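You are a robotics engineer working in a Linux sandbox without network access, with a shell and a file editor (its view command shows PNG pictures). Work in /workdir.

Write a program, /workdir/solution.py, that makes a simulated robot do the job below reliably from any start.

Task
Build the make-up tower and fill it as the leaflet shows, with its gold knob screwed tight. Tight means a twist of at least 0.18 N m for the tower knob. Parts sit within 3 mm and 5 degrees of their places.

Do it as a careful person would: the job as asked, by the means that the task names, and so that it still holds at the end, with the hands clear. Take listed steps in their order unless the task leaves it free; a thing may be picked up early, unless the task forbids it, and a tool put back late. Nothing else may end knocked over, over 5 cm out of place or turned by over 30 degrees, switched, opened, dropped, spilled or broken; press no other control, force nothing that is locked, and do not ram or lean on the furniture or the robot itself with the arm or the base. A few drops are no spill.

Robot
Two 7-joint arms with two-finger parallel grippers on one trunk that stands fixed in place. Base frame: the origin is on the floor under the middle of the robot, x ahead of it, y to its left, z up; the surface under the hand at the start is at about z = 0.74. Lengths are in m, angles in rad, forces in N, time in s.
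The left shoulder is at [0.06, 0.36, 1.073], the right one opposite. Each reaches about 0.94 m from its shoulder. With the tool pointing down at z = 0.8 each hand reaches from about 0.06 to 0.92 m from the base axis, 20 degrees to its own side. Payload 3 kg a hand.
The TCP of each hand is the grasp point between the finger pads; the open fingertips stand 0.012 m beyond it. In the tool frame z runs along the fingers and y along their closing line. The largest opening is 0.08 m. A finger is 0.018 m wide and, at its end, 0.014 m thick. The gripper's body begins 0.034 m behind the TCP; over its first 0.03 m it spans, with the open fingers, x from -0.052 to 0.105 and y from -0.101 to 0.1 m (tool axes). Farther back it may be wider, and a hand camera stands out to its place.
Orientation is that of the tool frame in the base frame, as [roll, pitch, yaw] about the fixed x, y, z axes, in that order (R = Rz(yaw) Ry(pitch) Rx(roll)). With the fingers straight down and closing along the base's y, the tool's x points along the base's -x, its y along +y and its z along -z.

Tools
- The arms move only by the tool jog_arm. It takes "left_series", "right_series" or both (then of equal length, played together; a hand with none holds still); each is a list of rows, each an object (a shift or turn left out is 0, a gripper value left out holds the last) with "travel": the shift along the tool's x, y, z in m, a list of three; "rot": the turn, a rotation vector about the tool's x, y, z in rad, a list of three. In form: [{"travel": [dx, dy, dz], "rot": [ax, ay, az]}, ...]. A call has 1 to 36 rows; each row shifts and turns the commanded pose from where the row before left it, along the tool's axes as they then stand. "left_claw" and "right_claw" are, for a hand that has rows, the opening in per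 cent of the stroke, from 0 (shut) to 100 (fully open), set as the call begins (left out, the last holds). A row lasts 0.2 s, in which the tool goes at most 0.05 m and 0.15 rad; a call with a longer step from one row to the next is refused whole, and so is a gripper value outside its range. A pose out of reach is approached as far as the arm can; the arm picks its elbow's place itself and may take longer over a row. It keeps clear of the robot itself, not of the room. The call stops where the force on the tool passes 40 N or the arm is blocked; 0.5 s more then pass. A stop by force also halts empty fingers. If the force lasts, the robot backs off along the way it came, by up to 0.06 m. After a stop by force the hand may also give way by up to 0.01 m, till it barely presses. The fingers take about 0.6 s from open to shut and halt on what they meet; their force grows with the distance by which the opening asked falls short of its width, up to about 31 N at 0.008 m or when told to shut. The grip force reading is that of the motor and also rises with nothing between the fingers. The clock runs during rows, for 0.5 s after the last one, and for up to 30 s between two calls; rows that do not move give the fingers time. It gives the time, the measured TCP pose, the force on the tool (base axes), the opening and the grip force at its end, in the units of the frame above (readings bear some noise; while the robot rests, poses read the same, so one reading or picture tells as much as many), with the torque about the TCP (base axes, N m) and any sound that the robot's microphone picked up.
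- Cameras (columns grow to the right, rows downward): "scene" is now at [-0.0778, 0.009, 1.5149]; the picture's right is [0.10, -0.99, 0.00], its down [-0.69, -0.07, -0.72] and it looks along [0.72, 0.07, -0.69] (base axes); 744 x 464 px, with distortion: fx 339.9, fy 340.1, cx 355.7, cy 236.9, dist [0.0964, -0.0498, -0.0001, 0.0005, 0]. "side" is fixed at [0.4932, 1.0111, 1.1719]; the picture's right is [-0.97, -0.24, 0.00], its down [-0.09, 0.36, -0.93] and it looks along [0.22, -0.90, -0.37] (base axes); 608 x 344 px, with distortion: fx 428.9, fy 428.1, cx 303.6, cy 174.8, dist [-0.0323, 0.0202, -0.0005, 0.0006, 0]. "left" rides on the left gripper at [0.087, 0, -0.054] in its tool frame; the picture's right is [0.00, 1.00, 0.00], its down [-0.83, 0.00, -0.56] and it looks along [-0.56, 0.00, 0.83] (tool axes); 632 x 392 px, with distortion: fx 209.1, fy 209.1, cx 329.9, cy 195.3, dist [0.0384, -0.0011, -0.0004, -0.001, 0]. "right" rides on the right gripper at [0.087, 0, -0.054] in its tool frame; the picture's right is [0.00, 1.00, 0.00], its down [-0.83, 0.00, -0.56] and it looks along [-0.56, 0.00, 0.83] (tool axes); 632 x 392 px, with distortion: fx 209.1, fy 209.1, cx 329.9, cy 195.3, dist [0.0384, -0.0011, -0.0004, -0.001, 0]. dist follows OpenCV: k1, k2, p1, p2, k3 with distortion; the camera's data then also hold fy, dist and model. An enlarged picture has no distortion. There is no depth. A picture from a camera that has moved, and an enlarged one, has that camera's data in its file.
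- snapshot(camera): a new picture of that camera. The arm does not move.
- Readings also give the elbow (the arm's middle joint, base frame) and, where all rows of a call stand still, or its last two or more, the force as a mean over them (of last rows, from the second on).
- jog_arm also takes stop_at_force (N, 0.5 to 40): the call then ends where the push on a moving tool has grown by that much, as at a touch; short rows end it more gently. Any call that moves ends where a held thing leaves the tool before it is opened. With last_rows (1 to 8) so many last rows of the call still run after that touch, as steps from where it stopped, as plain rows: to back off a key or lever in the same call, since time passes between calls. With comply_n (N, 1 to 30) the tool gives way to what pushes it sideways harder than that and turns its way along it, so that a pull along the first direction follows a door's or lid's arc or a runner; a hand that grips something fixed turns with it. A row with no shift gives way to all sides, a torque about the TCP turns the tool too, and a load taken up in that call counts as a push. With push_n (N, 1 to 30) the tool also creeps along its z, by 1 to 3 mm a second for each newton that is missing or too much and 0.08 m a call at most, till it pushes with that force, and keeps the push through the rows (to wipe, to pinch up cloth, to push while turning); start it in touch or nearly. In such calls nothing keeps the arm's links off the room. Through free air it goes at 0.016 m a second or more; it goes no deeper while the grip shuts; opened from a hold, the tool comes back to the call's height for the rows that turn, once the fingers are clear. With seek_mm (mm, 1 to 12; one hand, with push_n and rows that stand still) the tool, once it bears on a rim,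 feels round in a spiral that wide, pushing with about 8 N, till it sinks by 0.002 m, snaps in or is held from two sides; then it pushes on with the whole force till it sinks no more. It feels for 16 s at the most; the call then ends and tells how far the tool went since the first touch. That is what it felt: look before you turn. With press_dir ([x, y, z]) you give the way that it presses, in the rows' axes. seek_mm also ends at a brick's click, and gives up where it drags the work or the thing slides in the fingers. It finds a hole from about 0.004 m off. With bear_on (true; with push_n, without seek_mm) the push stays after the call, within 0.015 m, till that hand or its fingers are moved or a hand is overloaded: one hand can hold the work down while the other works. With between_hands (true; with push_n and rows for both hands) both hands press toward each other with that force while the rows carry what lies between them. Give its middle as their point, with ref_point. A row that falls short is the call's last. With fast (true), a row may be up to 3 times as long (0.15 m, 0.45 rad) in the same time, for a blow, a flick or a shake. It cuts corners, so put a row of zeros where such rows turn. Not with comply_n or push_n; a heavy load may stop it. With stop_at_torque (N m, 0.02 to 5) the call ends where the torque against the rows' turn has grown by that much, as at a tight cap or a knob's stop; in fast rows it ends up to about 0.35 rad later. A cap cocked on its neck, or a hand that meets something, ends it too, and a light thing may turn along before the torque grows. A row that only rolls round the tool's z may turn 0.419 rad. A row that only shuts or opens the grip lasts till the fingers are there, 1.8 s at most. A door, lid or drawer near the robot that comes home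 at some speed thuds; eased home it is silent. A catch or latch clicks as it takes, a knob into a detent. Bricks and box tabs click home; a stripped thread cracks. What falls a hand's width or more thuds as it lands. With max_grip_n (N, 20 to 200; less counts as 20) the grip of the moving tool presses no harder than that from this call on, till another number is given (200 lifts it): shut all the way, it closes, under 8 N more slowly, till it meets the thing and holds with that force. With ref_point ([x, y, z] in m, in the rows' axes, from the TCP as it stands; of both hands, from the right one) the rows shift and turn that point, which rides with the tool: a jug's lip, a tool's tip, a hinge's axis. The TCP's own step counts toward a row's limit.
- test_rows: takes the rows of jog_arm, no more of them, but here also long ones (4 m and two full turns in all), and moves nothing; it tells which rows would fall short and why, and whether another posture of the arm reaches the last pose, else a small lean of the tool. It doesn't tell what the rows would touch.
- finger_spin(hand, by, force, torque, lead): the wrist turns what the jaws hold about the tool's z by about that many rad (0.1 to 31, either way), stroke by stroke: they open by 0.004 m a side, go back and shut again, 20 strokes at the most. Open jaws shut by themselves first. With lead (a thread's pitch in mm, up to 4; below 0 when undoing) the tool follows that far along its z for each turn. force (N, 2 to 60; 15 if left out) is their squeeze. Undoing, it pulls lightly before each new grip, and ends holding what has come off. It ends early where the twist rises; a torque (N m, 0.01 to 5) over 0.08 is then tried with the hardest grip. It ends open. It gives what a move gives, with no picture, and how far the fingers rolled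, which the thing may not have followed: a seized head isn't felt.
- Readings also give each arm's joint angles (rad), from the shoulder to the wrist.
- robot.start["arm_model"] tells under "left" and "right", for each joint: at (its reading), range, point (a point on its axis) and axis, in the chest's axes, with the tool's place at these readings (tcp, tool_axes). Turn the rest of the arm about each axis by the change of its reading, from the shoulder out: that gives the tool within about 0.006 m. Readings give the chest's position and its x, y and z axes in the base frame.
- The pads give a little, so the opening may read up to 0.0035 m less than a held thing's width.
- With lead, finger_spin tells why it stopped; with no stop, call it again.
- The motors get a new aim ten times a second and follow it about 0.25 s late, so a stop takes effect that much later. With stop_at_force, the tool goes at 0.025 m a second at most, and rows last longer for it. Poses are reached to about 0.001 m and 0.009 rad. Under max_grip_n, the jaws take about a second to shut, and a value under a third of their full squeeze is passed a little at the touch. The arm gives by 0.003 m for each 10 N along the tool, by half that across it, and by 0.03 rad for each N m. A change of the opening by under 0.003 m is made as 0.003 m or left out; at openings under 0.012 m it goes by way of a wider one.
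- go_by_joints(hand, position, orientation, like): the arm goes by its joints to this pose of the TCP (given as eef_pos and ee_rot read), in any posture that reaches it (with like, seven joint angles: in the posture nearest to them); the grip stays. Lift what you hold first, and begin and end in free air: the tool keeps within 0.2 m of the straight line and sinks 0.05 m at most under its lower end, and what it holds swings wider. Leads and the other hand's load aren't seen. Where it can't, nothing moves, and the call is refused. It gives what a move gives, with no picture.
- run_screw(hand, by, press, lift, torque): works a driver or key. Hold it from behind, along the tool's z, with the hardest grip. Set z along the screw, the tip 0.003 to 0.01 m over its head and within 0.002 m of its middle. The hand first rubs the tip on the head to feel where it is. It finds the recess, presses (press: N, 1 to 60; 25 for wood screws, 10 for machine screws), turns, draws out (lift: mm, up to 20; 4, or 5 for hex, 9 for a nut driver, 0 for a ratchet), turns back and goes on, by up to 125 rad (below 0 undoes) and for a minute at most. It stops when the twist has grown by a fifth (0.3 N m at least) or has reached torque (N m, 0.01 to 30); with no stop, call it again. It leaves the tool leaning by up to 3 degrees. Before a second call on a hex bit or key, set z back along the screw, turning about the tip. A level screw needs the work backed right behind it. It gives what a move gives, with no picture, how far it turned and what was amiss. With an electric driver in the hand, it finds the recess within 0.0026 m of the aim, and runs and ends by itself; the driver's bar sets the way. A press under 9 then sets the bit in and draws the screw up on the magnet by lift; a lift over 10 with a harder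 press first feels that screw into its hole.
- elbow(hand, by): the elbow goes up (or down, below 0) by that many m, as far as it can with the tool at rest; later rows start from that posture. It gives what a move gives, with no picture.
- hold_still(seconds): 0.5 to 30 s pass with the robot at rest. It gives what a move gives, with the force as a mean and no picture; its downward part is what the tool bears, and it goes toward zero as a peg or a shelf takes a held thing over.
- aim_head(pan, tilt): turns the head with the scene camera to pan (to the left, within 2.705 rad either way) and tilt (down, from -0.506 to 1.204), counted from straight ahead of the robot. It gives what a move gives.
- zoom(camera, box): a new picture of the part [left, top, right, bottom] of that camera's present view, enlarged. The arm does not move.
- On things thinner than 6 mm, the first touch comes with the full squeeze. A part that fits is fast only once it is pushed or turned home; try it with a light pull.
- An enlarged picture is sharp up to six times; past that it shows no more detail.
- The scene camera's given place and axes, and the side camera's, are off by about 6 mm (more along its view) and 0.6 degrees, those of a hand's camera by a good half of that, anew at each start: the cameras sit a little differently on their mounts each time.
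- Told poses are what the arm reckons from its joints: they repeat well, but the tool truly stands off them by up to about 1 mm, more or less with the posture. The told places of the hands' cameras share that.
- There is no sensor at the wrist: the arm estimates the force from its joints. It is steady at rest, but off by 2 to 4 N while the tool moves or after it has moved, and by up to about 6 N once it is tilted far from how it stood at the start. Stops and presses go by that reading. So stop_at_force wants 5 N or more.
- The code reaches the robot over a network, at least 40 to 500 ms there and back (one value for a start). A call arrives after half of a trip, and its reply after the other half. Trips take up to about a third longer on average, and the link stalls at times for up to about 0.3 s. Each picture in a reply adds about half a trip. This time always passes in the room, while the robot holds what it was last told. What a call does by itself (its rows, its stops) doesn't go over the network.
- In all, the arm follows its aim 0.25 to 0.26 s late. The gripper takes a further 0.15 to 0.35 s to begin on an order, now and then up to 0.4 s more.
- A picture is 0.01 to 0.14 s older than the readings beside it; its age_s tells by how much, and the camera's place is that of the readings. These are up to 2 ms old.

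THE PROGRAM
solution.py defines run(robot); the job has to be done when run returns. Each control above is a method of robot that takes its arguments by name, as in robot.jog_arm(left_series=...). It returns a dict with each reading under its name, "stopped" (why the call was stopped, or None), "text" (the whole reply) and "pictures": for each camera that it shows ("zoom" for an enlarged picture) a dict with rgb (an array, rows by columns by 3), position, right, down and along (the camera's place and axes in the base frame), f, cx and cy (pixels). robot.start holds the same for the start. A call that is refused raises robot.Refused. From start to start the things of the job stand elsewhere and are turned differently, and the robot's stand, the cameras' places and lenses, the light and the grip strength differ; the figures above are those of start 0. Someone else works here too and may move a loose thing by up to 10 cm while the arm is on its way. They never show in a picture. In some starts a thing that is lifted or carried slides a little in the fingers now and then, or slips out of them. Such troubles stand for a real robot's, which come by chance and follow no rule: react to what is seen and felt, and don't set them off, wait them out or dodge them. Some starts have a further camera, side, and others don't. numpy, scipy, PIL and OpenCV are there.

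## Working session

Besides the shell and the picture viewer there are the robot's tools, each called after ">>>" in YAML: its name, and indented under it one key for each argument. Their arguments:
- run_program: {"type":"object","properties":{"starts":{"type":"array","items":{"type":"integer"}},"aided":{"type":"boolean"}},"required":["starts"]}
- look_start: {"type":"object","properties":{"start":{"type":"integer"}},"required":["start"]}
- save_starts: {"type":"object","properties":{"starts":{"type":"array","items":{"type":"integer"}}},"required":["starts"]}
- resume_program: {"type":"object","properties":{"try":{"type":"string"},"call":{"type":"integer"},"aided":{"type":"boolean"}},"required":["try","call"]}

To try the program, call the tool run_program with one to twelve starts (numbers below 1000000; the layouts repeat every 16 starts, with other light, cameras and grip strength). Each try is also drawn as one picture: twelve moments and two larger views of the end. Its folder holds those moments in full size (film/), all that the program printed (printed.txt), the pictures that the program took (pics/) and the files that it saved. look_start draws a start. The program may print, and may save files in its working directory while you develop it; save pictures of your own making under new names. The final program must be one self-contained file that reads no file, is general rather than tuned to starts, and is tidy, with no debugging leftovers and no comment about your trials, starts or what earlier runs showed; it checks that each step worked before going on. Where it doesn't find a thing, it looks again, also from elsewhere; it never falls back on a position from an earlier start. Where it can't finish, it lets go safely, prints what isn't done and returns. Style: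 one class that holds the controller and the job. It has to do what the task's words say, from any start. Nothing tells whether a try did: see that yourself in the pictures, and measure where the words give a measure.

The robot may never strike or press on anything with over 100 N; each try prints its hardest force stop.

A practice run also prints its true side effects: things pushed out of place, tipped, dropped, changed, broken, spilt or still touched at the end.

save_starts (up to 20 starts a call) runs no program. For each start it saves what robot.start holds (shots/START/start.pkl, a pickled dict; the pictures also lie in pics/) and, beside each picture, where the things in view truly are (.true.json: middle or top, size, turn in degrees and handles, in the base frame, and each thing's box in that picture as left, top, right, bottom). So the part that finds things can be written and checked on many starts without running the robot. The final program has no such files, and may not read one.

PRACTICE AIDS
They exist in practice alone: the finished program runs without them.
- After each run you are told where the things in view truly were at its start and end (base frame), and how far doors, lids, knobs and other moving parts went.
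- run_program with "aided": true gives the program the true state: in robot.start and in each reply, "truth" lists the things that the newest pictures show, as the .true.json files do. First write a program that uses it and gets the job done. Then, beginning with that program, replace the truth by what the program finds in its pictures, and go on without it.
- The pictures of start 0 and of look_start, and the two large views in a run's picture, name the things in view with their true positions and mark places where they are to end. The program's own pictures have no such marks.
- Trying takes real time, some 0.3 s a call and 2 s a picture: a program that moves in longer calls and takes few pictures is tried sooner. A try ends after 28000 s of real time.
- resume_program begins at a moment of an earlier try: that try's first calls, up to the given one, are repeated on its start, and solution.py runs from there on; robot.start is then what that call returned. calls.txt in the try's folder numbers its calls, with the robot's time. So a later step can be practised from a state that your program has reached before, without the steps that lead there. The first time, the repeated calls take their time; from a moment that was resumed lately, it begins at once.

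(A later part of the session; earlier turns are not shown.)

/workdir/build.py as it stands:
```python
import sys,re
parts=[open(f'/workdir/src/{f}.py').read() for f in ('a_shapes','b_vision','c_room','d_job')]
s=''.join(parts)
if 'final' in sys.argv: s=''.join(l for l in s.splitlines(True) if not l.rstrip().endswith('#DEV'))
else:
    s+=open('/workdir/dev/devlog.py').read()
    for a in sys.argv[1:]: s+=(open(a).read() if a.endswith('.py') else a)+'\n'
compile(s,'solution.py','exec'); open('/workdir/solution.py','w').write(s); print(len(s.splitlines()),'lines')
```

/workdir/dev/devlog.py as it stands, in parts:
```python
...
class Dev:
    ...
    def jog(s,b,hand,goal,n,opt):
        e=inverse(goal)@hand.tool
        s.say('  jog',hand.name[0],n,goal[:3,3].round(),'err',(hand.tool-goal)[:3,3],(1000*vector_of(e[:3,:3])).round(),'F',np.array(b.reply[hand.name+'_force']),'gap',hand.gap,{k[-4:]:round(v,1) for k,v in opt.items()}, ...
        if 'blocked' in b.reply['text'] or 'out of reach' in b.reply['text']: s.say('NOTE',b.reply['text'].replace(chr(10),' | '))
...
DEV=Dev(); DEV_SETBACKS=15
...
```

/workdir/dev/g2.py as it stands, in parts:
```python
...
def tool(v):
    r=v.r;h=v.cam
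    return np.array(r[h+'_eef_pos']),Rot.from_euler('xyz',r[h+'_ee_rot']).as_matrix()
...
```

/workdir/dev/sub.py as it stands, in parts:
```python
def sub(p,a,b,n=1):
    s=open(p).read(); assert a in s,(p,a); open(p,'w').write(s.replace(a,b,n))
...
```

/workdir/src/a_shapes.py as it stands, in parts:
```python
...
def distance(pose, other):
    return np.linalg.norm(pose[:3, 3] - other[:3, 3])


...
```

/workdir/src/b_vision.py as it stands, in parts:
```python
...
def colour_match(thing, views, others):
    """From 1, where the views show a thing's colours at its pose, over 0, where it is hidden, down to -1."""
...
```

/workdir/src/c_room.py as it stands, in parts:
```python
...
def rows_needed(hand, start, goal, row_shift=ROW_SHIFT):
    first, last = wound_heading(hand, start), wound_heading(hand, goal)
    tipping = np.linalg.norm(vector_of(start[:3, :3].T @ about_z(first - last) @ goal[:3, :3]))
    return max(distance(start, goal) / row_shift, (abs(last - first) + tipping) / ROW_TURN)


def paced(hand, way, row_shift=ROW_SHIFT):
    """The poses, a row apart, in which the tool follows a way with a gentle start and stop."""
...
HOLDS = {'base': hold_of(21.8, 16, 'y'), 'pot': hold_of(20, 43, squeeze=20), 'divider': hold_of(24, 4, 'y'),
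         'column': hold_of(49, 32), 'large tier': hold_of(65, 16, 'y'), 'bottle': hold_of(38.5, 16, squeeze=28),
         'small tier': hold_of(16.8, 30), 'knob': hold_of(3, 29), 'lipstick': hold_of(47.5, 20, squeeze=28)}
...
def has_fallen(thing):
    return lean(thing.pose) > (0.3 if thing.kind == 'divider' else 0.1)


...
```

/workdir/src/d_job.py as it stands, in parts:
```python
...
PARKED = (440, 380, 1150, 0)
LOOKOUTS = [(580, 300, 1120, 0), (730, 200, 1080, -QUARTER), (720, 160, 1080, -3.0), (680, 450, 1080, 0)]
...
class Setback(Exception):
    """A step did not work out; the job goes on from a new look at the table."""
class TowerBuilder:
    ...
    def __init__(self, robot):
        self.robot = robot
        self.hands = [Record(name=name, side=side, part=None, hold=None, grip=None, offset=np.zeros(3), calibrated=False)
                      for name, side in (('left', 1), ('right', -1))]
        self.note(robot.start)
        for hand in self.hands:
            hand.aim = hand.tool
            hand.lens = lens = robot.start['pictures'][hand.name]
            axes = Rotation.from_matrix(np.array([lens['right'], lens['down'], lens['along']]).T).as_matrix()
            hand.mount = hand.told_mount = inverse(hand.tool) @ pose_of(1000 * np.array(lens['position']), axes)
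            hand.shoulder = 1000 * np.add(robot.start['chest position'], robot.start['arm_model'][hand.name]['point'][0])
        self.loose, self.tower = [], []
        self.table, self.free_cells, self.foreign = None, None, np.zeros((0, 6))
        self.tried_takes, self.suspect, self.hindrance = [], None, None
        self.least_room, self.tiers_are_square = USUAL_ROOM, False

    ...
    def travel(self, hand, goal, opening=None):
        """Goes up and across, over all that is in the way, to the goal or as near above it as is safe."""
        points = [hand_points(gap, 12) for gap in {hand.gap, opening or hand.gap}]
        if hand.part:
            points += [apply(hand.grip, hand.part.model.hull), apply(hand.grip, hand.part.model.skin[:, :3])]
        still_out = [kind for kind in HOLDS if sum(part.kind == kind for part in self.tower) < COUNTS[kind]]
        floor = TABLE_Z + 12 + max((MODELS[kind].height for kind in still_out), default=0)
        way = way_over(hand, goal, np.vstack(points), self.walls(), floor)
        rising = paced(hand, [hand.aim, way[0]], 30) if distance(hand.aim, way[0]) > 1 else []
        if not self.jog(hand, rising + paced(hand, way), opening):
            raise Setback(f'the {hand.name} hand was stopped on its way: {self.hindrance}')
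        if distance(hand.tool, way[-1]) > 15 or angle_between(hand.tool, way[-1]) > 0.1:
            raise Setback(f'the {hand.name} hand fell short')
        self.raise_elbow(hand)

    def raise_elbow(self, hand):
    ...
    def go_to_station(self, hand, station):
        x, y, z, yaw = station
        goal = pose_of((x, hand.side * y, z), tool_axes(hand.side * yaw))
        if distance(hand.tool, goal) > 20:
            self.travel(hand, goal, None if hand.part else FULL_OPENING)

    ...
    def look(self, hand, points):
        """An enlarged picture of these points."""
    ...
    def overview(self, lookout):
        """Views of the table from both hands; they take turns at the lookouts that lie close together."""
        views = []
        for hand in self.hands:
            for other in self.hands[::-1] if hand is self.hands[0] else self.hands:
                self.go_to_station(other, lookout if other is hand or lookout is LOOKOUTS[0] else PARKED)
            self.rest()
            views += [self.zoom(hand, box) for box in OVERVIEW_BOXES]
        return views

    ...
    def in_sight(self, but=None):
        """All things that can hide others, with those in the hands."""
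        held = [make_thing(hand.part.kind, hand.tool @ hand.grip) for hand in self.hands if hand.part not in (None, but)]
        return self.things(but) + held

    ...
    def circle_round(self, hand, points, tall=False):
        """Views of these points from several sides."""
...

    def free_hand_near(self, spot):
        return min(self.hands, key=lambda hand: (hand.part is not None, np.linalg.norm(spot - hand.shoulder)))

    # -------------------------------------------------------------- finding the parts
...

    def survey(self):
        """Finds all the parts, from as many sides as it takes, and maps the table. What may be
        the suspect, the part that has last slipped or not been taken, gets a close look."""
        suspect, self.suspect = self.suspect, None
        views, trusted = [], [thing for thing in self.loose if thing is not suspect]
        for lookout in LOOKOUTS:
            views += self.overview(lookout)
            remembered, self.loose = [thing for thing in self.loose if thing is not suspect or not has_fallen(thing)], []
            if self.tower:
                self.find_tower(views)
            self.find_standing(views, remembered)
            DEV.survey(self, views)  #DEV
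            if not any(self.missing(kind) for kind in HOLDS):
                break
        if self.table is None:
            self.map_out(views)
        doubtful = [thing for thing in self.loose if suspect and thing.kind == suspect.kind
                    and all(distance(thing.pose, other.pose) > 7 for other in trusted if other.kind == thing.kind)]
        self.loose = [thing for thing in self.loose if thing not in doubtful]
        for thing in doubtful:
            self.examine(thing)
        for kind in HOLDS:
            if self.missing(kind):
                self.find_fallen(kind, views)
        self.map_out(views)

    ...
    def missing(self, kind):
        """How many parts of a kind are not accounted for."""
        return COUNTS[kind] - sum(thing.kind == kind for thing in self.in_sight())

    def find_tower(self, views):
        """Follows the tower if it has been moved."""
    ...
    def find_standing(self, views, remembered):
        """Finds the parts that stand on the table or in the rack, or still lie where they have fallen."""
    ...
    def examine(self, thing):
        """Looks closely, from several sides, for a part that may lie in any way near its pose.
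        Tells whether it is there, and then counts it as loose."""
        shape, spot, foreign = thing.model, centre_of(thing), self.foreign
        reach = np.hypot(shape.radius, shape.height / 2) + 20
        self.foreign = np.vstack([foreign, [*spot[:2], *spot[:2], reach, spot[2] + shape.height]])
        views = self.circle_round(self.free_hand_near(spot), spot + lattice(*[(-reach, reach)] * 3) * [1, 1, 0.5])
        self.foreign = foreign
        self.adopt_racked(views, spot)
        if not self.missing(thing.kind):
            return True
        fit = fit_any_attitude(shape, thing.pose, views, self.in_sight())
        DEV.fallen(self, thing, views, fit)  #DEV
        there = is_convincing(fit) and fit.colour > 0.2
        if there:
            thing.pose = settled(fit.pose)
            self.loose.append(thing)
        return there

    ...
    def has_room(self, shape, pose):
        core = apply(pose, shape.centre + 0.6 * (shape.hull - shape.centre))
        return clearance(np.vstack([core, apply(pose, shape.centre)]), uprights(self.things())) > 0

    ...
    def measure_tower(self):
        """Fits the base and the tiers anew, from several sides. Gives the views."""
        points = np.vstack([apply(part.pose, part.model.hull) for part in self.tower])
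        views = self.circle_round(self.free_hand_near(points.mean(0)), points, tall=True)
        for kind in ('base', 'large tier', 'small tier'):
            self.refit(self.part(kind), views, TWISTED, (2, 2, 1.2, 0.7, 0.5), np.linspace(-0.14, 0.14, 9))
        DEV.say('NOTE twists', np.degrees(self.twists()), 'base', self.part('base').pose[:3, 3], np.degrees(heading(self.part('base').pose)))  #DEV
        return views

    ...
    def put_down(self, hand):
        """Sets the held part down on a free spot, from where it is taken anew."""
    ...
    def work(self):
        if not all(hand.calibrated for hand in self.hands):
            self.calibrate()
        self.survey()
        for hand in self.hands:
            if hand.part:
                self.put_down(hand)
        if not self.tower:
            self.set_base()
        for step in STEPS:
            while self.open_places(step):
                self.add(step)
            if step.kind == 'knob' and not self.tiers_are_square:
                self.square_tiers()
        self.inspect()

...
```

```bash
cd /workdir && cat src/b_vision.py
```

```text
# ------------------------------------------------------------------ pictures

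def make_view(picture, hand):
    """A picture of a hand's camera, with the tool's pose and opening at that moment."""
    return Record(hand=hand, tool=hand.tool, gap=hand.gap, paints=None,
                  image=cv2.GaussianBlur(picture['rgb'].astype(np.float32), (0, 0), 0.8),
                  focal=picture['f'], centre=np.array([picture['cx'], picture['cy']]) - 0.5)


def camera_of(view):
    return view.tool @ view.hand.mount


def project(view, points):
    """Pixels and depths of points; those behind the camera land far outside the picture."""
    seen = apply(inverse(camera_of(view)), points)
    depth = np.maximum(seen[..., 2], 1e-3)
    return seen[..., :2] / depth[..., None] * view.focal + view.centre, depth


def inside(view, pixels, border=0):
    rows, columns = view.image.shape[:2]
    return ((pixels >= border) & (pixels <= [columns - 1 - border, rows - 1 - border])).all(-1)


def lookup(view, table, pixels, layers=Ellipsis):
    """The entries of a per-pixel table at the pixels, which are kept within the picture."""
    rows, columns = view.image.shape[:2]
    index = np.clip(pixels + 0.5, 0, [columns - 1, rows - 1]).astype(int)
    return table[index[..., 1], index[..., 0], layers]


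def paints_of(view):
    """For each pixel and paint: 1 where the colour is that paint's, down to -1 where it is not."""
    if view.paints is None:
        red, green, blue = np.moveaxis(np.log((view.image + 6) / (view.hand.table_colour + 6)), -1, 0)
        features = (red + green + blue) / 3, red - green, green - blue
        layers = []
        for ranges in PAINTS.values():
            miss = sum((np.clip(value, *span) - value) ** 2 / scale ** 2
                       for value, span, scale in zip(features, ranges, (0.2, 0.05, 0.05)))
            layers.append(2 * np.exp(-miss) - 1)
        view.paints = np.stack(layers, -1).astype(np.float32)
    return view.paints


def coverage(view, solid, pose, grow):
    """The box of the picture round a solid, and in it 2 within grow (mm) of its outline and else 1 where it is."""
    pixels, depth = project(view, apply(pose, corners(solid)))
    margin = int(grow * view.focal / depth.mean()) if depth.min() > 5 else -np.inf
    low, high = np.clip([pixels.min(0) - margin - 1, pixels.max(0) + margin + 2], 0, view.image.shape[1::-1]).astype(int)
    cover = np.zeros(np.maximum(high - low, 0)[::-1], np.uint8)
    if cover.size:
        outlines = [cv2.convexHull(np.float32(pixels - low))]
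        if solid.round and solid.hole:
            rims = project(view, apply(pose, corners(drum(solid.hole, solid.z0, solid.z1, None, solid.at))))[0] - low
            outlines.append(cv2.intersectConvexConvex(*[cv2.convexHull(np.float32(rim)) for rim in np.split(rims, 2)])[1])
        for outline, filling in zip(outlines, (1, 0)):
            if outline is not None:
                cv2.fillConvexPoly(cover, np.int32(outline + 0.5), filling)
                cv2.polylines(cover, [np.int32(outline + 0.5)], True, 2, 1 + 2 * margin)
    return np.s_[low[1]:high[1], low[0]:high[0]], cover


def hand_mask(view):
    """The pixels that the camera's own hand covers."""
    mask = np.zeros(view.image.shape[:2], bool)
    for solid in hand_solids(view.gap):
        box, cover = coverage(view, solid, view.tool, 1.5)
        mask[box] |= cover > 0
    return mask


def own_hand(view):
    return hand_solids(view.gap), view.tool


def body_of(thing):
    return thing.model.solids, thing.pose


def unhidden(view, points, bodies):
    """Which points none of the bodies hides from the view."""
    seen, eye = np.ones(len(points), bool), camera_of(view)[:3, 3]
    for solids, pose in bodies:
        back = inverse(pose)
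        seen[seen] = ~blocked(solids, apply(back, points[seen]), apply(back, eye))
    return seen


def visible(view, points, bodies):
    """Which points lie in the picture and are hidden neither by the bodies nor by the hand."""
    seen = inside(view, project(view, points)[0], 4)
    seen[seen] = unhidden(view, points[seen], [own_hand(view), *bodies])
    return seen


def in_front(view, shape, pose, others):
    """The bodies of those other things that may hide some of a part from this view."""
    eye = camera_of(view)[:3, 3]

    def cone(model_, pose_):
        ray = apply(pose_, UP * model_.height / 2) - eye
        length = np.linalg.norm(ray)
        return ray / length, np.arcsin(min(1, np.hypot(model_.radius, model_.height / 2) / length))

    ray, spread = cone(shape, pose)
    cones = [cone(other.model, other.pose) for other in others]
    return [body_of(other) for other, (other_ray, other_spread) in zip(others, cones)
            if np.arccos(np.clip(ray @ other_ray, -1, 1)) < spread + other_spread]


# ------------------------------------------------------------------ fitting a model's edges

def grazing_points(centre, radius, eye):
    """Where the eye's rays touch a circle."""
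    toward = eye - centre
    spread = np.arccos(min(1, radius / max(np.hypot(*toward), 1e-6)))
    return centre + polar(radius, np.arctan2(toward[1], toward[0]) + np.array([-spread, spread]))


def edge_samples(view, shape, pose, others):
    """The points, tangents and signs of a part's edges that the view shows."""
    eye = apply(inverse(pose), camera_of(view)[:3, 3])
    rows = [shape.edges]
    for solid in shape.solids:
        if solid.outline:
            rows += [line((x, y, solid.z0), (x, y, solid.z1), count=3 + int((solid.z1 - solid.z0) / 5))
                     for x, y in grazing_points(solid.at, solid.radius, eye[:2])]
    for *centre, radius in shape.shoulders:
        rows += [line((x, -1.5, z), (x, 1.5, z)) for x, z in grazing_points(np.array(centre), radius, eye[::2])]
    rows = np.vstack(rows)
    points = apply(pose, rows[:, :3])
    seen = visible(view, points, [(shape.solids, pose), *in_front(view, shape, pose, others)])
    return points[seen], rows[seen, 3:6] @ pose[:3, :3].T, rows[seen, 6]


def edges_in_picture(view, points, tangents):
    """The pixels of edge samples, their normals in the picture and the pixels to a millimetre there."""
    pixels, depth = project(view, points)
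    along = project(view, points + 0.1 * tangents)[0] - pixels
    normals = along[:, ::-1] * [1, -1] / (np.linalg.norm(along, axis=1, keepdims=True) + 1e-9)
    return pixels, normals, view.focal / np.median(depth)


def edge_slopes(view, pixels, normals, signs, reach):
    """The picture's slope along each sample's normal, in half pixels out to reach on both sides."""
    steps = np.arange(-round(reach) - 1.5, round(reach) + 1.51, 0.5)
    across = normals[:, None] * steps[None, :, None]
    profile = 0
    for aside in (-1.5, 0, 1.5):
        at = ((pixels + aside * normals[:, ::-1] * [-1, 1])[:, None] + across).astype(np.float32)
        profile = profile + cv2.remap(view.image, at, None, cv2.INTER_CUBIC, borderMode=cv2.BORDER_REPLICATE) / 3
    change = profile[:, 2:] - profile[:, :-2]
    return steps[1:-1], np.linalg.norm(change, axis=2) * (change.sum(2) * signs[:, None] >= 0)


def common_shift(view, pixels, normals, signs, reach):
    """The shift in the picture, up to reach pixels, that lays most of the samples onto edges."""
    steps, slope = edge_slopes(view, pixels, normals, signs, reach)
    spacing = max(1.0, reach / 12)
    merit = cv2.blur(np.sqrt(np.minimum(slope, 40)).astype(np.float32), (1 + 2 * int(spacing), 1))
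    axis = np.arange(-int(reach / spacing), int(reach / spacing) + 1) * spacing
    shifts = lattice(axis, axis)
    shifts = shifts[np.linalg.norm(shifts, axis=1) <= reach]
    index = np.round(2 * (shifts @ normals.T - steps[0])).astype(int)
    return shifts[merit[np.arange(len(pixels)), index].sum(1).argmax()]


def nearest_edges(view, pixels, normals, signs, reach):
    """For each sample, the offset along its normal to the likeliest edge, and that edge's contrast."""
    steps, slope = edge_slopes(view, pixels, normals, signs, reach)
    before, middle, after, steps = slope[:, :-2], slope[:, 1:-1], slope[:, 2:], steps[1:-1]
    peaks = (middle >= after) & (middle > before) & (middle > 3)
    merit = peaks * np.sqrt(middle) * np.exp(-0.5 * (steps / (0.6 * reach)) ** 2)
    best = np.arange(len(pixels)), merit.argmax(1)
    bend = np.minimum(before[best] - 2 * middle[best] + after[best], -1e-6)
    return steps[best[1]] + 0.25 * np.clip((before[best] - after[best]) / bend, -1, 1), middle[best] * peaks[best]


def edge_equations(view, points, tangents, signs, reach):
    """Matches edge samples within reach (mm). Gives how each match's offset (pixels) changes with a
    shift of its point, the offsets, their weights and whether each sample lies on an edge."""
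    pixels, normals, scale = edges_in_picture(view, points, tangents)
    shift = common_shift(view, pixels, normals, signs, min(reach * scale, 90)) if reach > 2 else np.zeros(2)
    play = np.clip(min(reach, 2) * scale, 2, 20)
    own, contrast = nearest_edges(view, pixels + shift, normals, signs, play)
    offsets = own + normals @ shift
    in_camera = np.c_[normals * view.focal, -((pixels - view.centre) * normals).sum(1)] / project(view, points)[1][:, None]
    weights = 4 * np.minimum(contrast / 15, 1) / (1 + (own / (0.3 * play)) ** 2)
    on_edge = (contrast > 0) & (np.abs(offsets) < max(1.0, 0.35 * scale))
    return in_camera @ camera_of(view)[:3, :3].T, offsets, weights, on_edge


def twist_rows(gradients, points, pose):
    """How the offsets change with a shift and a turn of the points, in the axes of the pose."""
    return np.hstack([gradients @ pose[:3, :3], np.cross(points - pose[:3, 3], gradients) @ pose[:3, :3]])


def twisted(pose, twist):
    return pose @ pose_of(twist[:3], rotation_of(twist[3:]))


def fit_edges(shape, pose, views, others, freedom, reaches=(3, 2, 1.2, 0.7, 0.5), frame=None):
    """Moves a model onto the edges in the views. freedom is the expected spread of the shift and the
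    turn in the axes of frame (the base's, at the part). Gives the pose, the share of the visible
    edge samples that lie on edges, and their number."""
    frame = pose_of(pose[:3, 3]) if frame is None else frame
    relative, twist = inverse(frame) @ pose, np.zeros(6)
    stiffness = 1 / (np.array(freedom, float) + 1e-6) ** 2
    on_edge = []
    for reach in reaches:
        matrix, vector, on_edge = np.diag(stiffness), -stiffness * twist, []
        for view in views:
            points, tangents, signs = edge_samples(view, shape, pose, others)
            if len(points) > 3:
                gradients, offsets, weights, hits = edge_equations(view, points, tangents, signs, reach)
                rows = twist_rows(gradients, points, twisted(frame, twist))
                matrix, vector = matrix + rows.T @ (rows * weights[:, None]), vector + rows.T @ (weights * offsets)
                on_edge += list(hits)
        twist = twist + np.linalg.solve(matrix, vector)
        pose = twisted(frame, twist) @ relative
    return Record(pose=pose, support=np.mean(on_edge) if on_edge else 0.0, count=len(on_edge))


def finger_edges(view):
    """The outline of the two dark pads, but for their gripping sides."""
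    rows = []
    for side in (-1, 1):
        inner, outer = side * (view.gap / 2 + 1), side * (view.gap / 2 + 9.5)
        rows += [line((8.8, inner, 9.4), (8.8, outer - side, 9.4), sign=side, count=8),
                 line((8.8, outer, 9.4), (8.8, outer, -5.7), sign=side, count=12),
                 line((-8.8, outer - 2 * side, -5.55), (-8.8, inner, -5.55), sign=side, count=6)]
    rows = np.vstack(rows)
    return apply(view.tool, rows[:, :3]), rows[:, 3:6] @ view.tool[:3, :3].T, rows[:, 6]


def fit_mount(hand, finger_views, views, shape, pose, others, reaches):
    """Finds how a hand's camera sits on its mount, from the pads and from one part seen from several
    sides; the arm's own small error is left free for each side. Sets hand.mount and gives the
    part's pose and the least share of edge samples that lie on edges in a view."""
    spread = [5, 5, 5, 0.008, 0.008, 0.008, 10, 10, 2, 0.001, 0.001, 0.1] + [0.25] * 3 * len(views)
    stiffness, state = 1 / np.array(spread) ** 2, np.zeros(len(spread))
    error = inverse(hand.told_mount) @ hand.mount
    state[:6] = *error[:3, 3], *vector_of(error[:3, :3])
    for reach in reaches:
        matrix, vector, support = np.diag(stiffness), -stiffness * state, []
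        for i, view in enumerate([*views, *finger_views]):
            own = slice(12 + 3 * i, 15 + 3 * i)
            part = shifted(twisted(pose, state[6:12]), state[own]) if i < len(views) else None
            points, tangents, signs = finger_edges(view) if part is None else edge_samples(view, shape, part, others)
            if len(points) < 4:
                continue
            gradients, offsets, weights, hits = edge_equations(view, points, tangents, signs, reach)
            rows = np.zeros((len(points), len(state)))
            rows[:, :6] = -twist_rows(gradients, points, camera_of(view))
            if part is not None:
                rows[:, 6:12], rows[:, own] = twist_rows(gradients, points, part), gradients
            matrix, vector = matrix + rows.T @ (rows * weights[:, None]), vector + rows.T @ (weights * offsets)
            support.append(hits.mean())
        state = state + np.linalg.solve(matrix, vector)
        hand.mount = twisted(hand.told_mount, state[:6])
    return Record(pose=twisted(pose, state[6:12]), support=min(support))


def rough_mount(hand, finger_views):
    """Shifts hand.mount so that it lays the pads' outlines best onto the views."""
    samples = [finger_edges(view) for view in finger_views]

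    def merit(shift):
        hand.mount, total = hand.told_mount @ pose_of(shift), 0
        for view, (points, tangents, signs) in zip(finger_views, samples):
            pixels, normals, scale = edges_in_picture(view, points, tangents)
            total += np.sqrt(edge_slopes(view, pixels, normals, signs, scale)[1].max(1)).sum()
        return total

    sideways, along = np.arange(-10, 10.1, 2), np.arange(-18, 18.1, 3)
    hand.mount = hand.told_mount @ pose_of(max(lattice(sideways, sideways, along), key=merit))


# ------------------------------------------------------------------ finding parts by their colours

def table_colour(views):
    """The colour that most of the work area has in these views."""
    spots = lattice(np.arange(560, 950, 10.0), np.arange(-500, 500, 10.0), [TABLE_Z])
    colours = np.vstack([lookup(view, view.image, project(view, spots[visible(view, spots, [])])[0]) for view in views])
    tints = np.diff(np.log(colours + 6), axis=1)
    common = np.median(tints, axis=0)
    for width in (0.08, 0.05, 0.03):
        alike = np.linalg.norm(tints - common, axis=1) < width
        common = tints[alike].mean(0)
    return colours[alike].mean(0)


def skin_samples(view, shape, pose, others=()):
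    """The visible points of a part's surface, their paints and the area that each shows to the view."""
    points, normals = apply(pose, shape.skin[:, :3]), shape.skin[:, 3:6] @ pose[:3, :3].T
    rays = camera_of(view)[:3, 3] - points
    areas = shape.skin[:, 6] * (normals * rays).sum(1) / np.linalg.norm(rays, axis=1)
    seen = areas > 0.2 * shape.skin[:, 6]
    bodies = [(shape.solids, pose), *in_front(view, shape, pose, others)]
    seen[seen] = unhidden(view, (points + 0.3 * normals)[seen], bodies)
    return points[seen], shape.skin[seen, 7].astype(int), areas[seen]


def explained(view, things):
    """A mask of the pixels that the hand covers or that may well show one of the things. It holds
    the height below which something more may be hidden there, and 0 at all other pixels."""
    tops, expected = np.zeros(view.image.shape[:2], np.float32), np.zeros(view.image.shape[:2], np.uint16)
    solids = [(apply(thing.pose, corners(solid))[:, 2], solid, thing.pose) for thing in things for solid in thing.model.solids]
    for heights, solid, pose in sorted(solids, key=lambda entry: entry[0].max()):
        box, cover = coverage(view, solid, pose, 1.5)
        expected[box][(cover == 1) & (tops[box] < heights.min() + 1)] = 0
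        expected[box][cover > 0] |= 1 << PAINT_INDEX[solid.paint] | 1 << PAINT_INDEX[IN_SHADE.get(solid.paint, solid.paint)]
        tops[box][cover > 0] = heights.max()
    covered = tops > 0
    colours, is_own = paints_of(view)[covered], (expected[covered][:, None] >> np.arange(len(PAINTS), dtype=np.uint16)) & 1
    own, foreign = (np.where(is_own == wanted, colours, -1)[:, PAINT_INDEX['table'] + 1:].max(1) for wanted in (1, 0))
    tops[covered] = np.where(foreign > np.maximum(0.3, own + 0.3), 0, np.where(own > 0.5, tops[covered], np.inf))
    return np.where(hand_mask(view), np.inf, tops)


def matches_at(view, mask, points, table, layers=Ellipsis):
    """A table's colour matches at the points, and which of them tell something: a masked pixel
    only speaks against a point, and only if that is too high to be hidden."""
    pixels = project(view, points)[0]
    matches, cover = lookup(view, table, pixels, layers), lookup(view, mask, pixels)
    return matches, inside(view, pixels) & ((cover == 0) | (matches < 0) & (points[..., 2] > cover + 1))


def colour_scores(shape, pose, shifts, views, masks, doubt=0.3, spot=None):
    """How well a part's colours, and those of the table round it, match at each shift of the pose.
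    doubt counts as so many more views that tell nothing either way. With a spot, a view counts
    by how much larger the part looks than it would there."""
    middle = shifts.mean(0)
    pose, shifts = shifted(pose, middle), shifts - middle
    outward = np.c_[polar(1, cell_centres(0, TURN, TURN / 20)), np.zeros(20)]
    hull = apply(pose, shape.hull)
    halo = hull[(hull @ outward.T).argmax(0)] + 7 * outward
    halo[:, 2] = TABLE_Z
    total, evidence = np.zeros(len(shifts)), np.full(len(shifts), doubt)
    for view, mask in zip(views, masks):
        points, paints, areas = skin_samples(view, shape, pose)
        if not len(points):
            continue
        weights = areas / np.sqrt(np.bincount(paints, areas)[paints])
        weights /= weights.sum()
        ring = halo[unhidden(view, halo, [(shape.solids, pose)]) & (hull[:, 2].min() < TABLE_Z + 3)]
        points, paints = np.vstack([points, ring]), np.r_[paints, np.full(len(ring), PAINT_INDEX['table'])]
        weights = np.r_[weights, np.full(len(ring), 0.02)]
        matches, telling = matches_at(view, mask, points + shifts[:, None], paints_of(view), paints)
        weights *= areas.sum() / shape.mean_area / weights.sum()
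        if spot is not None:
            eye = camera_of(view)[:3, 3]
            telling = telling * np.sum((spot - eye) ** 2) / np.sum((points + shifts[:, None] - eye) ** 2, -1)
        total, evidence = total + (telling * matches) @ weights, evidence + telling @ weights
    return total / evidence


def colour_votes(shape, points, views, masks, white=1.0):
    """How many of the views show one of a part's paints at each point, less those that show
    something else. white is the most that a white pixel counts."""
    most = np.where(np.equal(shape.paints, PAINT_INDEX['white']), np.float32(white), np.float32(1))
    return sum(np.prod(matches_at(view, mask, points, np.minimum(paints_of(view)[..., shape.paints], most).max(-1)), 0)
               for view, mask in zip(views, masks))


def best_apart(points, scores, apart, most):
    """The indices of the points with the highest scores that lie well apart."""
    scores, best = np.array(scores, float), []
    while len(best) < most and np.isfinite(scores).any():
        best.append(scores.argmax())
        scores[np.linalg.norm(points - points[best[-1]], axis=1) < apart] = -np.inf
    return best


def likely_places(shape, stances, area, views, masks, most):
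    """Poses where a standing part may be, the likeliest first. stances are its poses at the origin."""
    step = 8.0 if shape.radius > 60 else 4.0
    spots = lattice(*[np.arange(low, high, step) for low, high in area], [0.0])
    seeds = spots[colour_votes(shape, spots + apply(stances[0], shape.centre), views, masks) > 0.3]
    blocks = np.unique(seeds // 100, axis=0, return_inverse=True)[1].ravel()
    poses, scores = [], []
    for stance, block in product(stances, np.unique(blocks)):
        shifts = seeds[blocks == block]
        for score, shift in zip(colour_scores(shape, stance, shifts, views, masks), shifts):
            if score > 0.05:
                poses.append(shifted(stance, shift))
                scores.append(score)
    return [poses[i] for i in best_apart(np.array([pose[:3, 3] for pose in poses]), scores, 16, most)]


def likely_spots(shape, points, views, masks, most):
    """Those of the points round which the views show the most of a part's paints. White, which
    is all over the room, counts neither way."""
    votes = colour_votes(shape, points, views, masks, white=0)
    points, votes = points[votes > 1], votes[votes > 1]
    clusters = cKDTree(points).query_ball_point(points, 20) if len(points) else []
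    scores = [(votes[cluster] ** 2).sum() for cluster in clusters]
    return [np.average(points[clusters[i]], 0, votes[clusters[i]] ** 2) for i in best_apart(points, scores, 60, most)]


ON_TABLE = (6, 6, 0.2, 0.001, 0.001, 0.15)


def fit_turned(shape, pose, turns, views, others, reaches):
    """The best of the fits that begin at these turns of a standing part."""
    fits = [fit_edges(shape, pose @ pose_of(rotation=about_z(turn)), views, others, ON_TABLE, reaches) for turn in turns]
    return max(fits, key=lambda fit: fit.support)


def fit_any_turn(shape, pose, views, others):
    """Fits a part whose turn about the vertical is known roughly or not at all."""
    span, step = {0: 0, QUARTER: QUARTER}.get(shape.period, 0.4), min(0.3, 12 / shape.radius)
    pose = fit_turned(shape, pose, cell_centres(-span / 2, span / 2, step), views, others, (8, 2, 1.2)).pose
    if shape.period:
        pose = fit_turned(shape, pose, np.linspace(-step, step, 7) / 2, views, others, (2, 1.2)).pose
    return fit_edges(shape, pose, views, others, ON_TABLE)


def colour_score(shape, pose, views, masks):
    return colour_scores(shape, pose, np.zeros((1, 3)), views, masks)[0]


def colour_match(thing, views, others):
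    """From 1, where the views show a thing's colours at its pose, over 0, where it is hidden, down to -1."""
    total, evidence = 0, 0.06 * thing.model.skin[:, 6].sum()
    for view in views:
        points, paints, areas = skin_samples(view, thing.model, thing.pose, others)
        pixels = project(view, points)[0]
        areas = areas * (inside(view, pixels) & ~lookup(view, hand_mask(view), pixels))
        total, evidence = total + areas @ lookup(view, paints_of(view), pixels, paints), evidence + areas.sum()
    return total / evidence


def attitudes_of(shape, step=0.4):
    """Rotations, about a step apart, that cover the ways in which a part can lie. Wide parts stay upright."""
    leans = np.linspace(0, np.pi, 1 + 2 * round(QUARTER / step))
    spins = cell_centres(0, shape.period, step if shape.period > QUARTER else QUARTER / 2)
    return [about_z(yaw) @ rotation_of([0, angle, 0]) @ about_z(spin) for angle in (leans if shape.radius < 40 else leans[:2])
            for yaw in cell_centres(0, TURN, step / max(np.sin(angle), 1e-6)) for spin in spins]


def occupancy(things, spot, reach, step=2.5):
    """A function that tells which points near a spot lie inside the things."""
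    axis = np.arange(-reach, reach + 1, step)
    points = spot + lattice(axis, axis, axis)
    full = np.zeros(len(points), bool)
    for thing in things:
        own = apply(inverse(thing.pose), points)
        near = ((own > thing.model.hull.min(0)) & (own < thing.model.hull.max(0))).all(1)
        full[near] |= blocked(thing.model.solids, own[near], own[near] + 0.01, skin=0.5)
    return lambda at: full[np.clip((at - spot + reach) / step + 0.5, 0, len(axis) - 1).astype(int) @ [len(axis) ** 2, len(axis), 1]]


def fit_freely(shape, poses, views, others, colour=lambda pose: 0):
    """The best of the fits that begin at the poses, and then at poses a hop away from the best so far.
    colour gives what the colours say for a pose."""
    def fit_from(pose):
        freedom = (4, 4, 4, 0.1, 0.1, 0.2 * (shape.period > 0))
        fit = fit_edges(shape, pose, views, others, freedom, (3, 2, 2, 1.2, 0.7, 0.5), pose @ middle)
        fit.colour = colour(fit.pose)
        fit.merit = fit.colour + fit.support
        return fit

    middle = pose_of(UP * shape.height / 2)
    hops = [twisted(middle, sign * twist) @ inverse(middle) for sign in (-1, 1) for twist in np.diag([6, 6, 6, 0.2, 0.2, 0.2])]
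    hops.append(pose_of(UP * shape.height, np.diag([1, -1, -1])))
    best = max(map(fit_from, poses), key=lambda fit: fit.merit)
    for _ in range(4):
        DEV.tries.append(f'{best.pose[:3, 3].round()} {best.pose[:3, 2].round(2)} {best.colour:.2f} {best.support:.2f}')  #DEV
        fit = max((fit_from(best.pose @ hop) for hop in hops), key=lambda fit: fit.merit)
        if fit.merit < best.merit + 0.03:
            break
        best = fit
    return best


def fit_any_attitude(shape, guess, views, others):
    """Fits a part that lies in any way near a guess at its pose: first, ever more finely, so that
    it covers the most of its colours without entering the other things, then by its edges."""
    def scores_at(pose, shifts, doubt):
        entering = occupied(apply(pose, shape.skin[::2, :3]) + shifts[:, None]).mean(1)
        return colour_scores(shape, pose, shifts, views, masks, doubt, spot) - 6 * entering / (len(views) + doubt)

    def best_shift(centre, rotation, reach, count):
        pose = pose_of(centre - rotation @ shape.centre, rotation)
        shifts = lattice(*[np.linspace(-reach, reach, count)] * 3)
        shifts[:, 2] = np.maximum(shifts[:, 2], TABLE_Z - apply(pose, shape.hull)[:, 2].min())
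        scores = scores_at(pose, shifts, 30)
        shift = shifts[scores.argmax()]
        return Record(score=scores.max(), pose=shifted(pose, shift), centre=centre + shift)

    def refined(start):
        for angle, axis in product((0.2, 0.1, 0.1, 0.05), np.eye(3)):
            start = max((best_shift(start.centre, rotation_of(turn * axis) @ start.pose[:3, :3], 20 * angle, 3)
                         for turn in (0, -angle, angle)), key=lambda option: option.score)
        return start

    spot, masks = apply(guess, shape.centre), [explained(view, others) for view in views]
    occupied = occupancy(others, spot, shape.radius + 70)
    starts = sorted((best_shift(spot, rotation, 21, 7) for rotation in attitudes_of(shape)), key=lambda start: -start.score)
    poses = [guess, *[refined(start).pose for start in starts[:10]]]
    return fit_freely(shape, poses, views, others, lambda pose: scores_at(pose, np.zeros((1, 3)), 1.0)[0])


def is_convincing(fit):
    return fit.colour > 0.1 and fit.support > 0.4 and fit.colour + fit.support > 0.9


# ------------------------------------------------------------------ the table as a map

MAP_AREA = ((450, 1150), (-800, 850))
MAP_STEP = 5.0
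MAP_SHAPE = tuple(int((high - low) / MAP_STEP) for low, high in MAP_AREA)
MAP_CELLS = lattice(*[cell_centres(low, high, MAP_STEP) for low, high in MAP_AREA], [TABLE_Z])


def strange_cells(view, things):
    """For each cell of the map: whether the view shows bare table there, and whether it shows
    something that is none of the things."""
    pixels = project(view, MAP_CELLS)[0]
    telling = inside(view, pixels, 2) & (lookup(view, explained(view, things), pixels) == 0)
    bare = lookup(view, paints_of(view), pixels, PAINT_INDEX['table']) > -0.5
    return (telling & bare).reshape(MAP_SHAPE), (telling & ~bare).reshape(MAP_SHAPE)


def opened(cells, size):
    return cv2.morphologyEx(cells.astype(np.uint8), cv2.MORPH_OPEN, np.ones((size, size), np.uint8)).astype(bool)


def map_table(views, things):
    """Gives the cells that are table, and those of them on which something foreign stands."""
    bare, strange = np.any([strange_cells(view, things) for view in views], axis=0)
    _, labels, stats, _ = cv2.connectedComponentsWithStats(opened(bare, 3).astype(np.uint8))
    largest = labels == 1 + stats[1:, cv2.CC_STAT_AREA].argmax()
    top = np.zeros(MAP_SHAPE, np.uint8)
    cv2.fillConvexPoly(top, cv2.convexHull(cv2.findNonZero(largest.astype(np.uint8))), 1)
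    known = np.zeros(len(MAP_CELLS), bool)
    for thing in things:
        known |= np.linalg.norm((MAP_CELLS - centre_of(thing))[:, :2], axis=1) < thing.model.radius + 20
    return top.astype(bool), opened(top.astype(bool) & strange & ~bare & ~known.reshape(MAP_SHAPE), 4)
```

```bash
cd /workdir && cp -r src bak/src_026 && cat dev/sub.py && cat > /tmp/p1.py <<'EOF'
import sys; sys.path.insert(0,'/workdir/dev')
from sub import *
sub(D,'''        rising = paced(hand, [hand.aim, way[0]], 30) if distance(hand.aim, way[0]) > 1 else []
        if not self.jog(hand, rising + paced(hand, way), opening):
            raise Setback(f'the {hand.name} hand was stopped on its way: {self.hindrance}')
''','''        rising = paced(hand, [hand.aim, way[0]], 30) if distance(hand.aim, way[0]) > 1 else []
        if not self.jog(hand, rising + paced(hand, way), opening):
            hindrance, passed = self.hindrance, np.argmin([rows_needed(hand, hand.aim, pose) for pose in way])
            if passed:
                self.jog(hand, paced(hand, [hand.aim, *way[passed - 1::-1]]))
            raise Setback(f'the {hand.name} hand was stopped on its way: {hindrance}')
''')
sub(D,'''        """Goes up and across, over all that is in the way, to the goal or as near above it as is safe."""''',
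'''        """Goes up and across, over all that is in the way, to the goal or as near above it as is safe.
        If it is stopped, it goes back the way it came."""''')
sub(D,'''        """Views of the table from both hands; they take turns at the lookouts that lie close together."""
        views = []
        for hand in self.hands:
            for other in self.hands[::-1] if hand is self.hands[0] else self.hands:
                self.go_to_station(other, lookout if other is hand or lookout is LOOKOUTS[0] else PARKED)
''','''        """Views of the table from the empty hands; they take turns at the lookouts that lie close together."""
        views = []
        for hand in [hand for hand in self.hands if not hand.part]:
            for other in sorted(self.hands, key=lambda other: other.side * other.tool[1, 3]):
                self.go_to_station(other, lookout if other is hand or lookout is LOOKOUTS[0] and not other.part else PARKED)
''')
sub(D,'''    def free_hand_near(self, spot):
        return min(self.hands, key=lambda hand: (hand.part is not None, np.linalg.norm(spot - hand.shoulder)))
''','''    def hand_near(self, spot):
        return min(self.hands, key=lambda hand: np.linalg.norm(spot - hand.shoulder))
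''')
sub(D,'self.circle_round(self.free_hand_near(spot),','self.circle_round(self.hand_near(spot),')
sub(D,'self.circle_round(self.free_hand_near(points.mean(0)),','self.circle_round(self.hand_near(points.mean(0)),')
sub(D,'''    def survey(self):
        """Finds all the parts, from as many sides as it takes, and maps the table. What may be
        the suspect, the part that has last slipped or not been taken, gets a close look."""
        suspect, self.suspect = self.suspect, None
        views, trusted = [], [thing for thing in self.loose if thing is not suspect]
        for lookout in LOOKOUTS:
            views += self.overview(lookout)
            remembered, self.loose = [thing for thing in self.loose if thing is not suspect or not has_fallen(thing)], []
            if self.tower:
                self.find_tower(views)
            self.find_standing(views, remembered)
            DEV.survey(self, views)  #DEV
            if not any(self.missing(kind) for kind in HOLDS):
                break
        if self.table is None:
''','''    def look_round(self):
        """Finds the tower and the standing parts anew, from as many lookouts as it takes. Gives the views."""
        views = []
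        for lookout in LOOKOUTS:
            views += self.overview(lookout)
            remembered, self.loose = self.loose, []
            if self.tower:
                self.find_tower(views)
            self.find_standing(views, remembered)
            DEV.survey(self, views)  #DEV
            if not any(self.missing(kind) for kind in HOLDS):
                break
        return views

    def glance_round(self):
        """Looks for what has been moved while one hand is full. What the other cannot see counts as still there."""
        known, views = self.loose, self.look_round()
        for thing in known:
            if self.missing(thing.kind) and self.has_room(thing.model, thing.pose) and colour_match(thing, views, self.in_sight()) > -0.3:
                self.loose.append(thing)

    def survey(self):
        """Finds all the parts and maps the table. What may be the suspect, the part that
        has last slipped or not been taken, gets a close look."""
        suspect, self.suspect = self.suspect, None
        trusted = [thing for thing in self.loose if thing is not suspect]
        self.loose = [thing for thing in self.loose if thing is not suspect or not has_fallen(thing)]
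        views = self.look_round()
        if self.table is None:
''')
sub(D,'''        self.survey()
        for hand in self.hands:
            if hand.part:
                self.put_down(hand)
        if not self.tower:
''','''        for hand in self.hands:
            if hand.part:
                self.glance_round()
                self.put_down(hand)
        self.survey()
        if not self.tower:
''')
EOF
python /tmp/p1.py && python build.py && cat dev/devlog.py | head -120
```

```text
def sub(p,a,b,n=1):
    s=open(p).read(); assert a in s,(p,a); open(p,'w').write(s.replace(a,b,n))
def cut(p,a,b,new):
    s=open(p).read(); i=s.index(a); j=s.index(b,i) if b else len(s); open(p,'w').write(s[:i]+new+s[j:])
A,B,C,D=[f'/workdir/src/{f}.py' for f in ('a_shapes','b_vision','c_room','d_job')]
2160 lines


import pickle, time, atexit
class Dev:
    def __init__(s): s.log=[]; s.t=0; s.n=0; s.calls=0; s.stop=True; s.lines=[]; s.tries=[]
    def begin(s,robot):
        np.set_printoptions(suppress=True,linewidth=200,precision=2)
        s.f=open('log.txt','w'); s.pk=open('fits.pkl','wb'); s.t0=time.time()
        for name in ('jog_arm','zoom','hold_still','finger_spin','test_rows','elbow'):
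            def wrapped(fn=getattr(robot,name),**kw):
                s.calls+=1; r=fn(**kw); s.t=r.get('time',s.t) or s.t
                if 'zoom' in r.get('pictures',{}): r['pictures']['zoom']['call']=s.calls
                return r
            setattr(robot,name,wrapped)
    def say(s,*a):
        print(f'[{s.calls} {s.t:.0f}'+(f' real {time.time()-s.t0:.0f}]' if a[0]=='PICK' else ']'),*[f'{x:.2f}' if isinstance(x,float) else x for x in a],file=s.f); s.f.flush()
    def dump(s,**d): pickle.dump(dict(d,call=s.calls),s.pk); s.pk.flush()
    def view(s,v): return dict(hand=v.hand.name,tool=v.tool,gap=v.gap,mount=v.hand.mount,focal=v.focal,centre=v.centre,call=v.call,colour=v.hand.table_colour)
    def jog(s,b,hand,goal,n,opt):
        e=inverse(goal)@hand.tool
        s.say('  jog',hand.name[0],n,goal[:3,3].round(),'err',(hand.tool-goal)[:3,3],(1000*vector_of(e[:3,:3])).round(),'F',np.array(b.reply[hand.name+'_force']),'gap',hand.gap,{k[-4:]:round(v,1) for k,v in opt.items()},b.reply['stopped'] or '')
        if 'blocked' in b.reply['text'] or 'out of reach' in b.reply['text']: s.say('NOTE',b.reply['text'].replace(chr(10),' | '))
    def elbow(s,b,hand,tag): s.say('  elbow',tag,hand.name[0],hand.elbow.round(),np.array(b.reply[hand.name+'_joint angles']),(hand.tool-hand.aim)[:3,3],b.reply['stopped'] or '')
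    def fit(s,b,tag,thing,views,fit,frame=None):
        R=(frame if frame is not None else pose_of(rotation=about_z(heading(views[-1].tool))))[:3,:3]
        s.say(' ',tag,thing.kind,'d',(fit.pose-thing.pose)[:3,3]@R,(1000*vector_of(fit.pose[:3,:3]@thing.pose[:3,:3].T)@R).round(),'z',fit.pose[2,3],'sup',float(fit.support),fit.count)
        s.dump(tag=tag,kind=thing.kind,before=thing.pose,pose=fit.pose,support=fit.support,views=[s.view(v) for v in views],others=[(t.kind,t.pose) for t in b.in_sight(thing)])
    def around(s,thing,score):
        if score<0.15: s.say('  around',thing.kind,thing.pose[:2,3].round(),float(score))
    def adopt(s,kind,fits,likely,last):
        if likely:
            b=max(likely,key=lambda f:f.colour+f.support); s.lines.append(f'{kind[:3]}{b.colour*100:.0f}/{b.support*100:.0f}'); fits=[f for f in fits if f is not b]
        if fits and (last or not likely):
            b=max(fits,key=lambda f:f.colour+f.support); s.lines.append(f'({"" if likely else kind[:3]}{b.colour*100:.0f}/{b.support*100:.0f})')
    def survey(s,b,views):
        s.say('survey',' '.join(s.lines),'missing',{k:b.missing(k) for k in COUNTS if b.missing(k)}); s.lines=[]
        s.dump(tag='survey',views=[s.view(v) for v in views],loose=[(t.kind,t.pose) for t in b.loose],tower=[(t.kind,t.pose) for t in b.tower])
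    def fallen(s,b,thing,views,fit):
        kind,spot=thing.kind,centre_of(thing)
        s.say('NOTE fallen',kind,spot.round(),'->',fit.pose[:3,3].round(1),'axis',fit.pose[:3,2],'col',float(fit.colour),'sup',float(fit.support),fit.count)
        s.say('   tries',' | '.join(s.tries)); s.tries=[]
        s.dump(tag='fallen',kind=kind,spot=spot,guess=thing.pose,pose=fit.pose,views=[s.view(v) for v in views],others=[(t.kind,t.pose) for t in b.in_sight()])
    def map(s,b,table,foreign): s.dump(tag='map',table=table,foreign=foreign)
    def plan(s,b,p):
        s.say('PICK',p.thing.kind,p.hand.name,p.take[:3,3].round(),'->',p.put[:3,3].round(),'h',p.hold.height,p.hold.flat,'leans',float(lean(p.take)),float(lean(p.put)),'tools',float(lean(p.take@p.grip@np.diag([1,-1,-1,1]))),float(lean(p.put@p.grip@np.diag([1,-1,-1,1]))),'cost',float(p.cost),'tilt',float(np.arccos(np.clip(-p.grip[2,2],-1,1))),'yaws',float(heading(p.take@p.grip)),float(heading(p.put@p.grip)))
    def press(s,b,hand,goal):
        now=hand.tool@hand.grip; R=about_z(heading(hand.tool))
        s.say(' PRESS',hand.part.kind,(now-goal)[:3,3]@R,(1000*vector_of(now[:3,:3]@goal[:3,:3].T)@R).round(),'F',np.array(b.reply[hand.name+'_force'])@R)
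    def setback(s,b,e):
        s.say('SETBACK',e); s.dump(tag='state',loose=[(t.kind,t.pose) for t in b.loose],tower=[(t.kind,t.pose) for t in b.tower],foreign=b.foreign,free=b.free_cells,hands=[(h.tool,h.part and h.part.kind,h.grip) for h in b.hands]); s.n+=1
        if s.n>DEV_SETBACKS: globals()['MOST_SETBACKS_IN_A_ROW']=0
DEV=Dev(); DEV_SETBACKS=15
_make_view=make_view
def make_view(picture,hand):
    v=_make_view(picture,hand); v.call=picture.get('call'); return v
```

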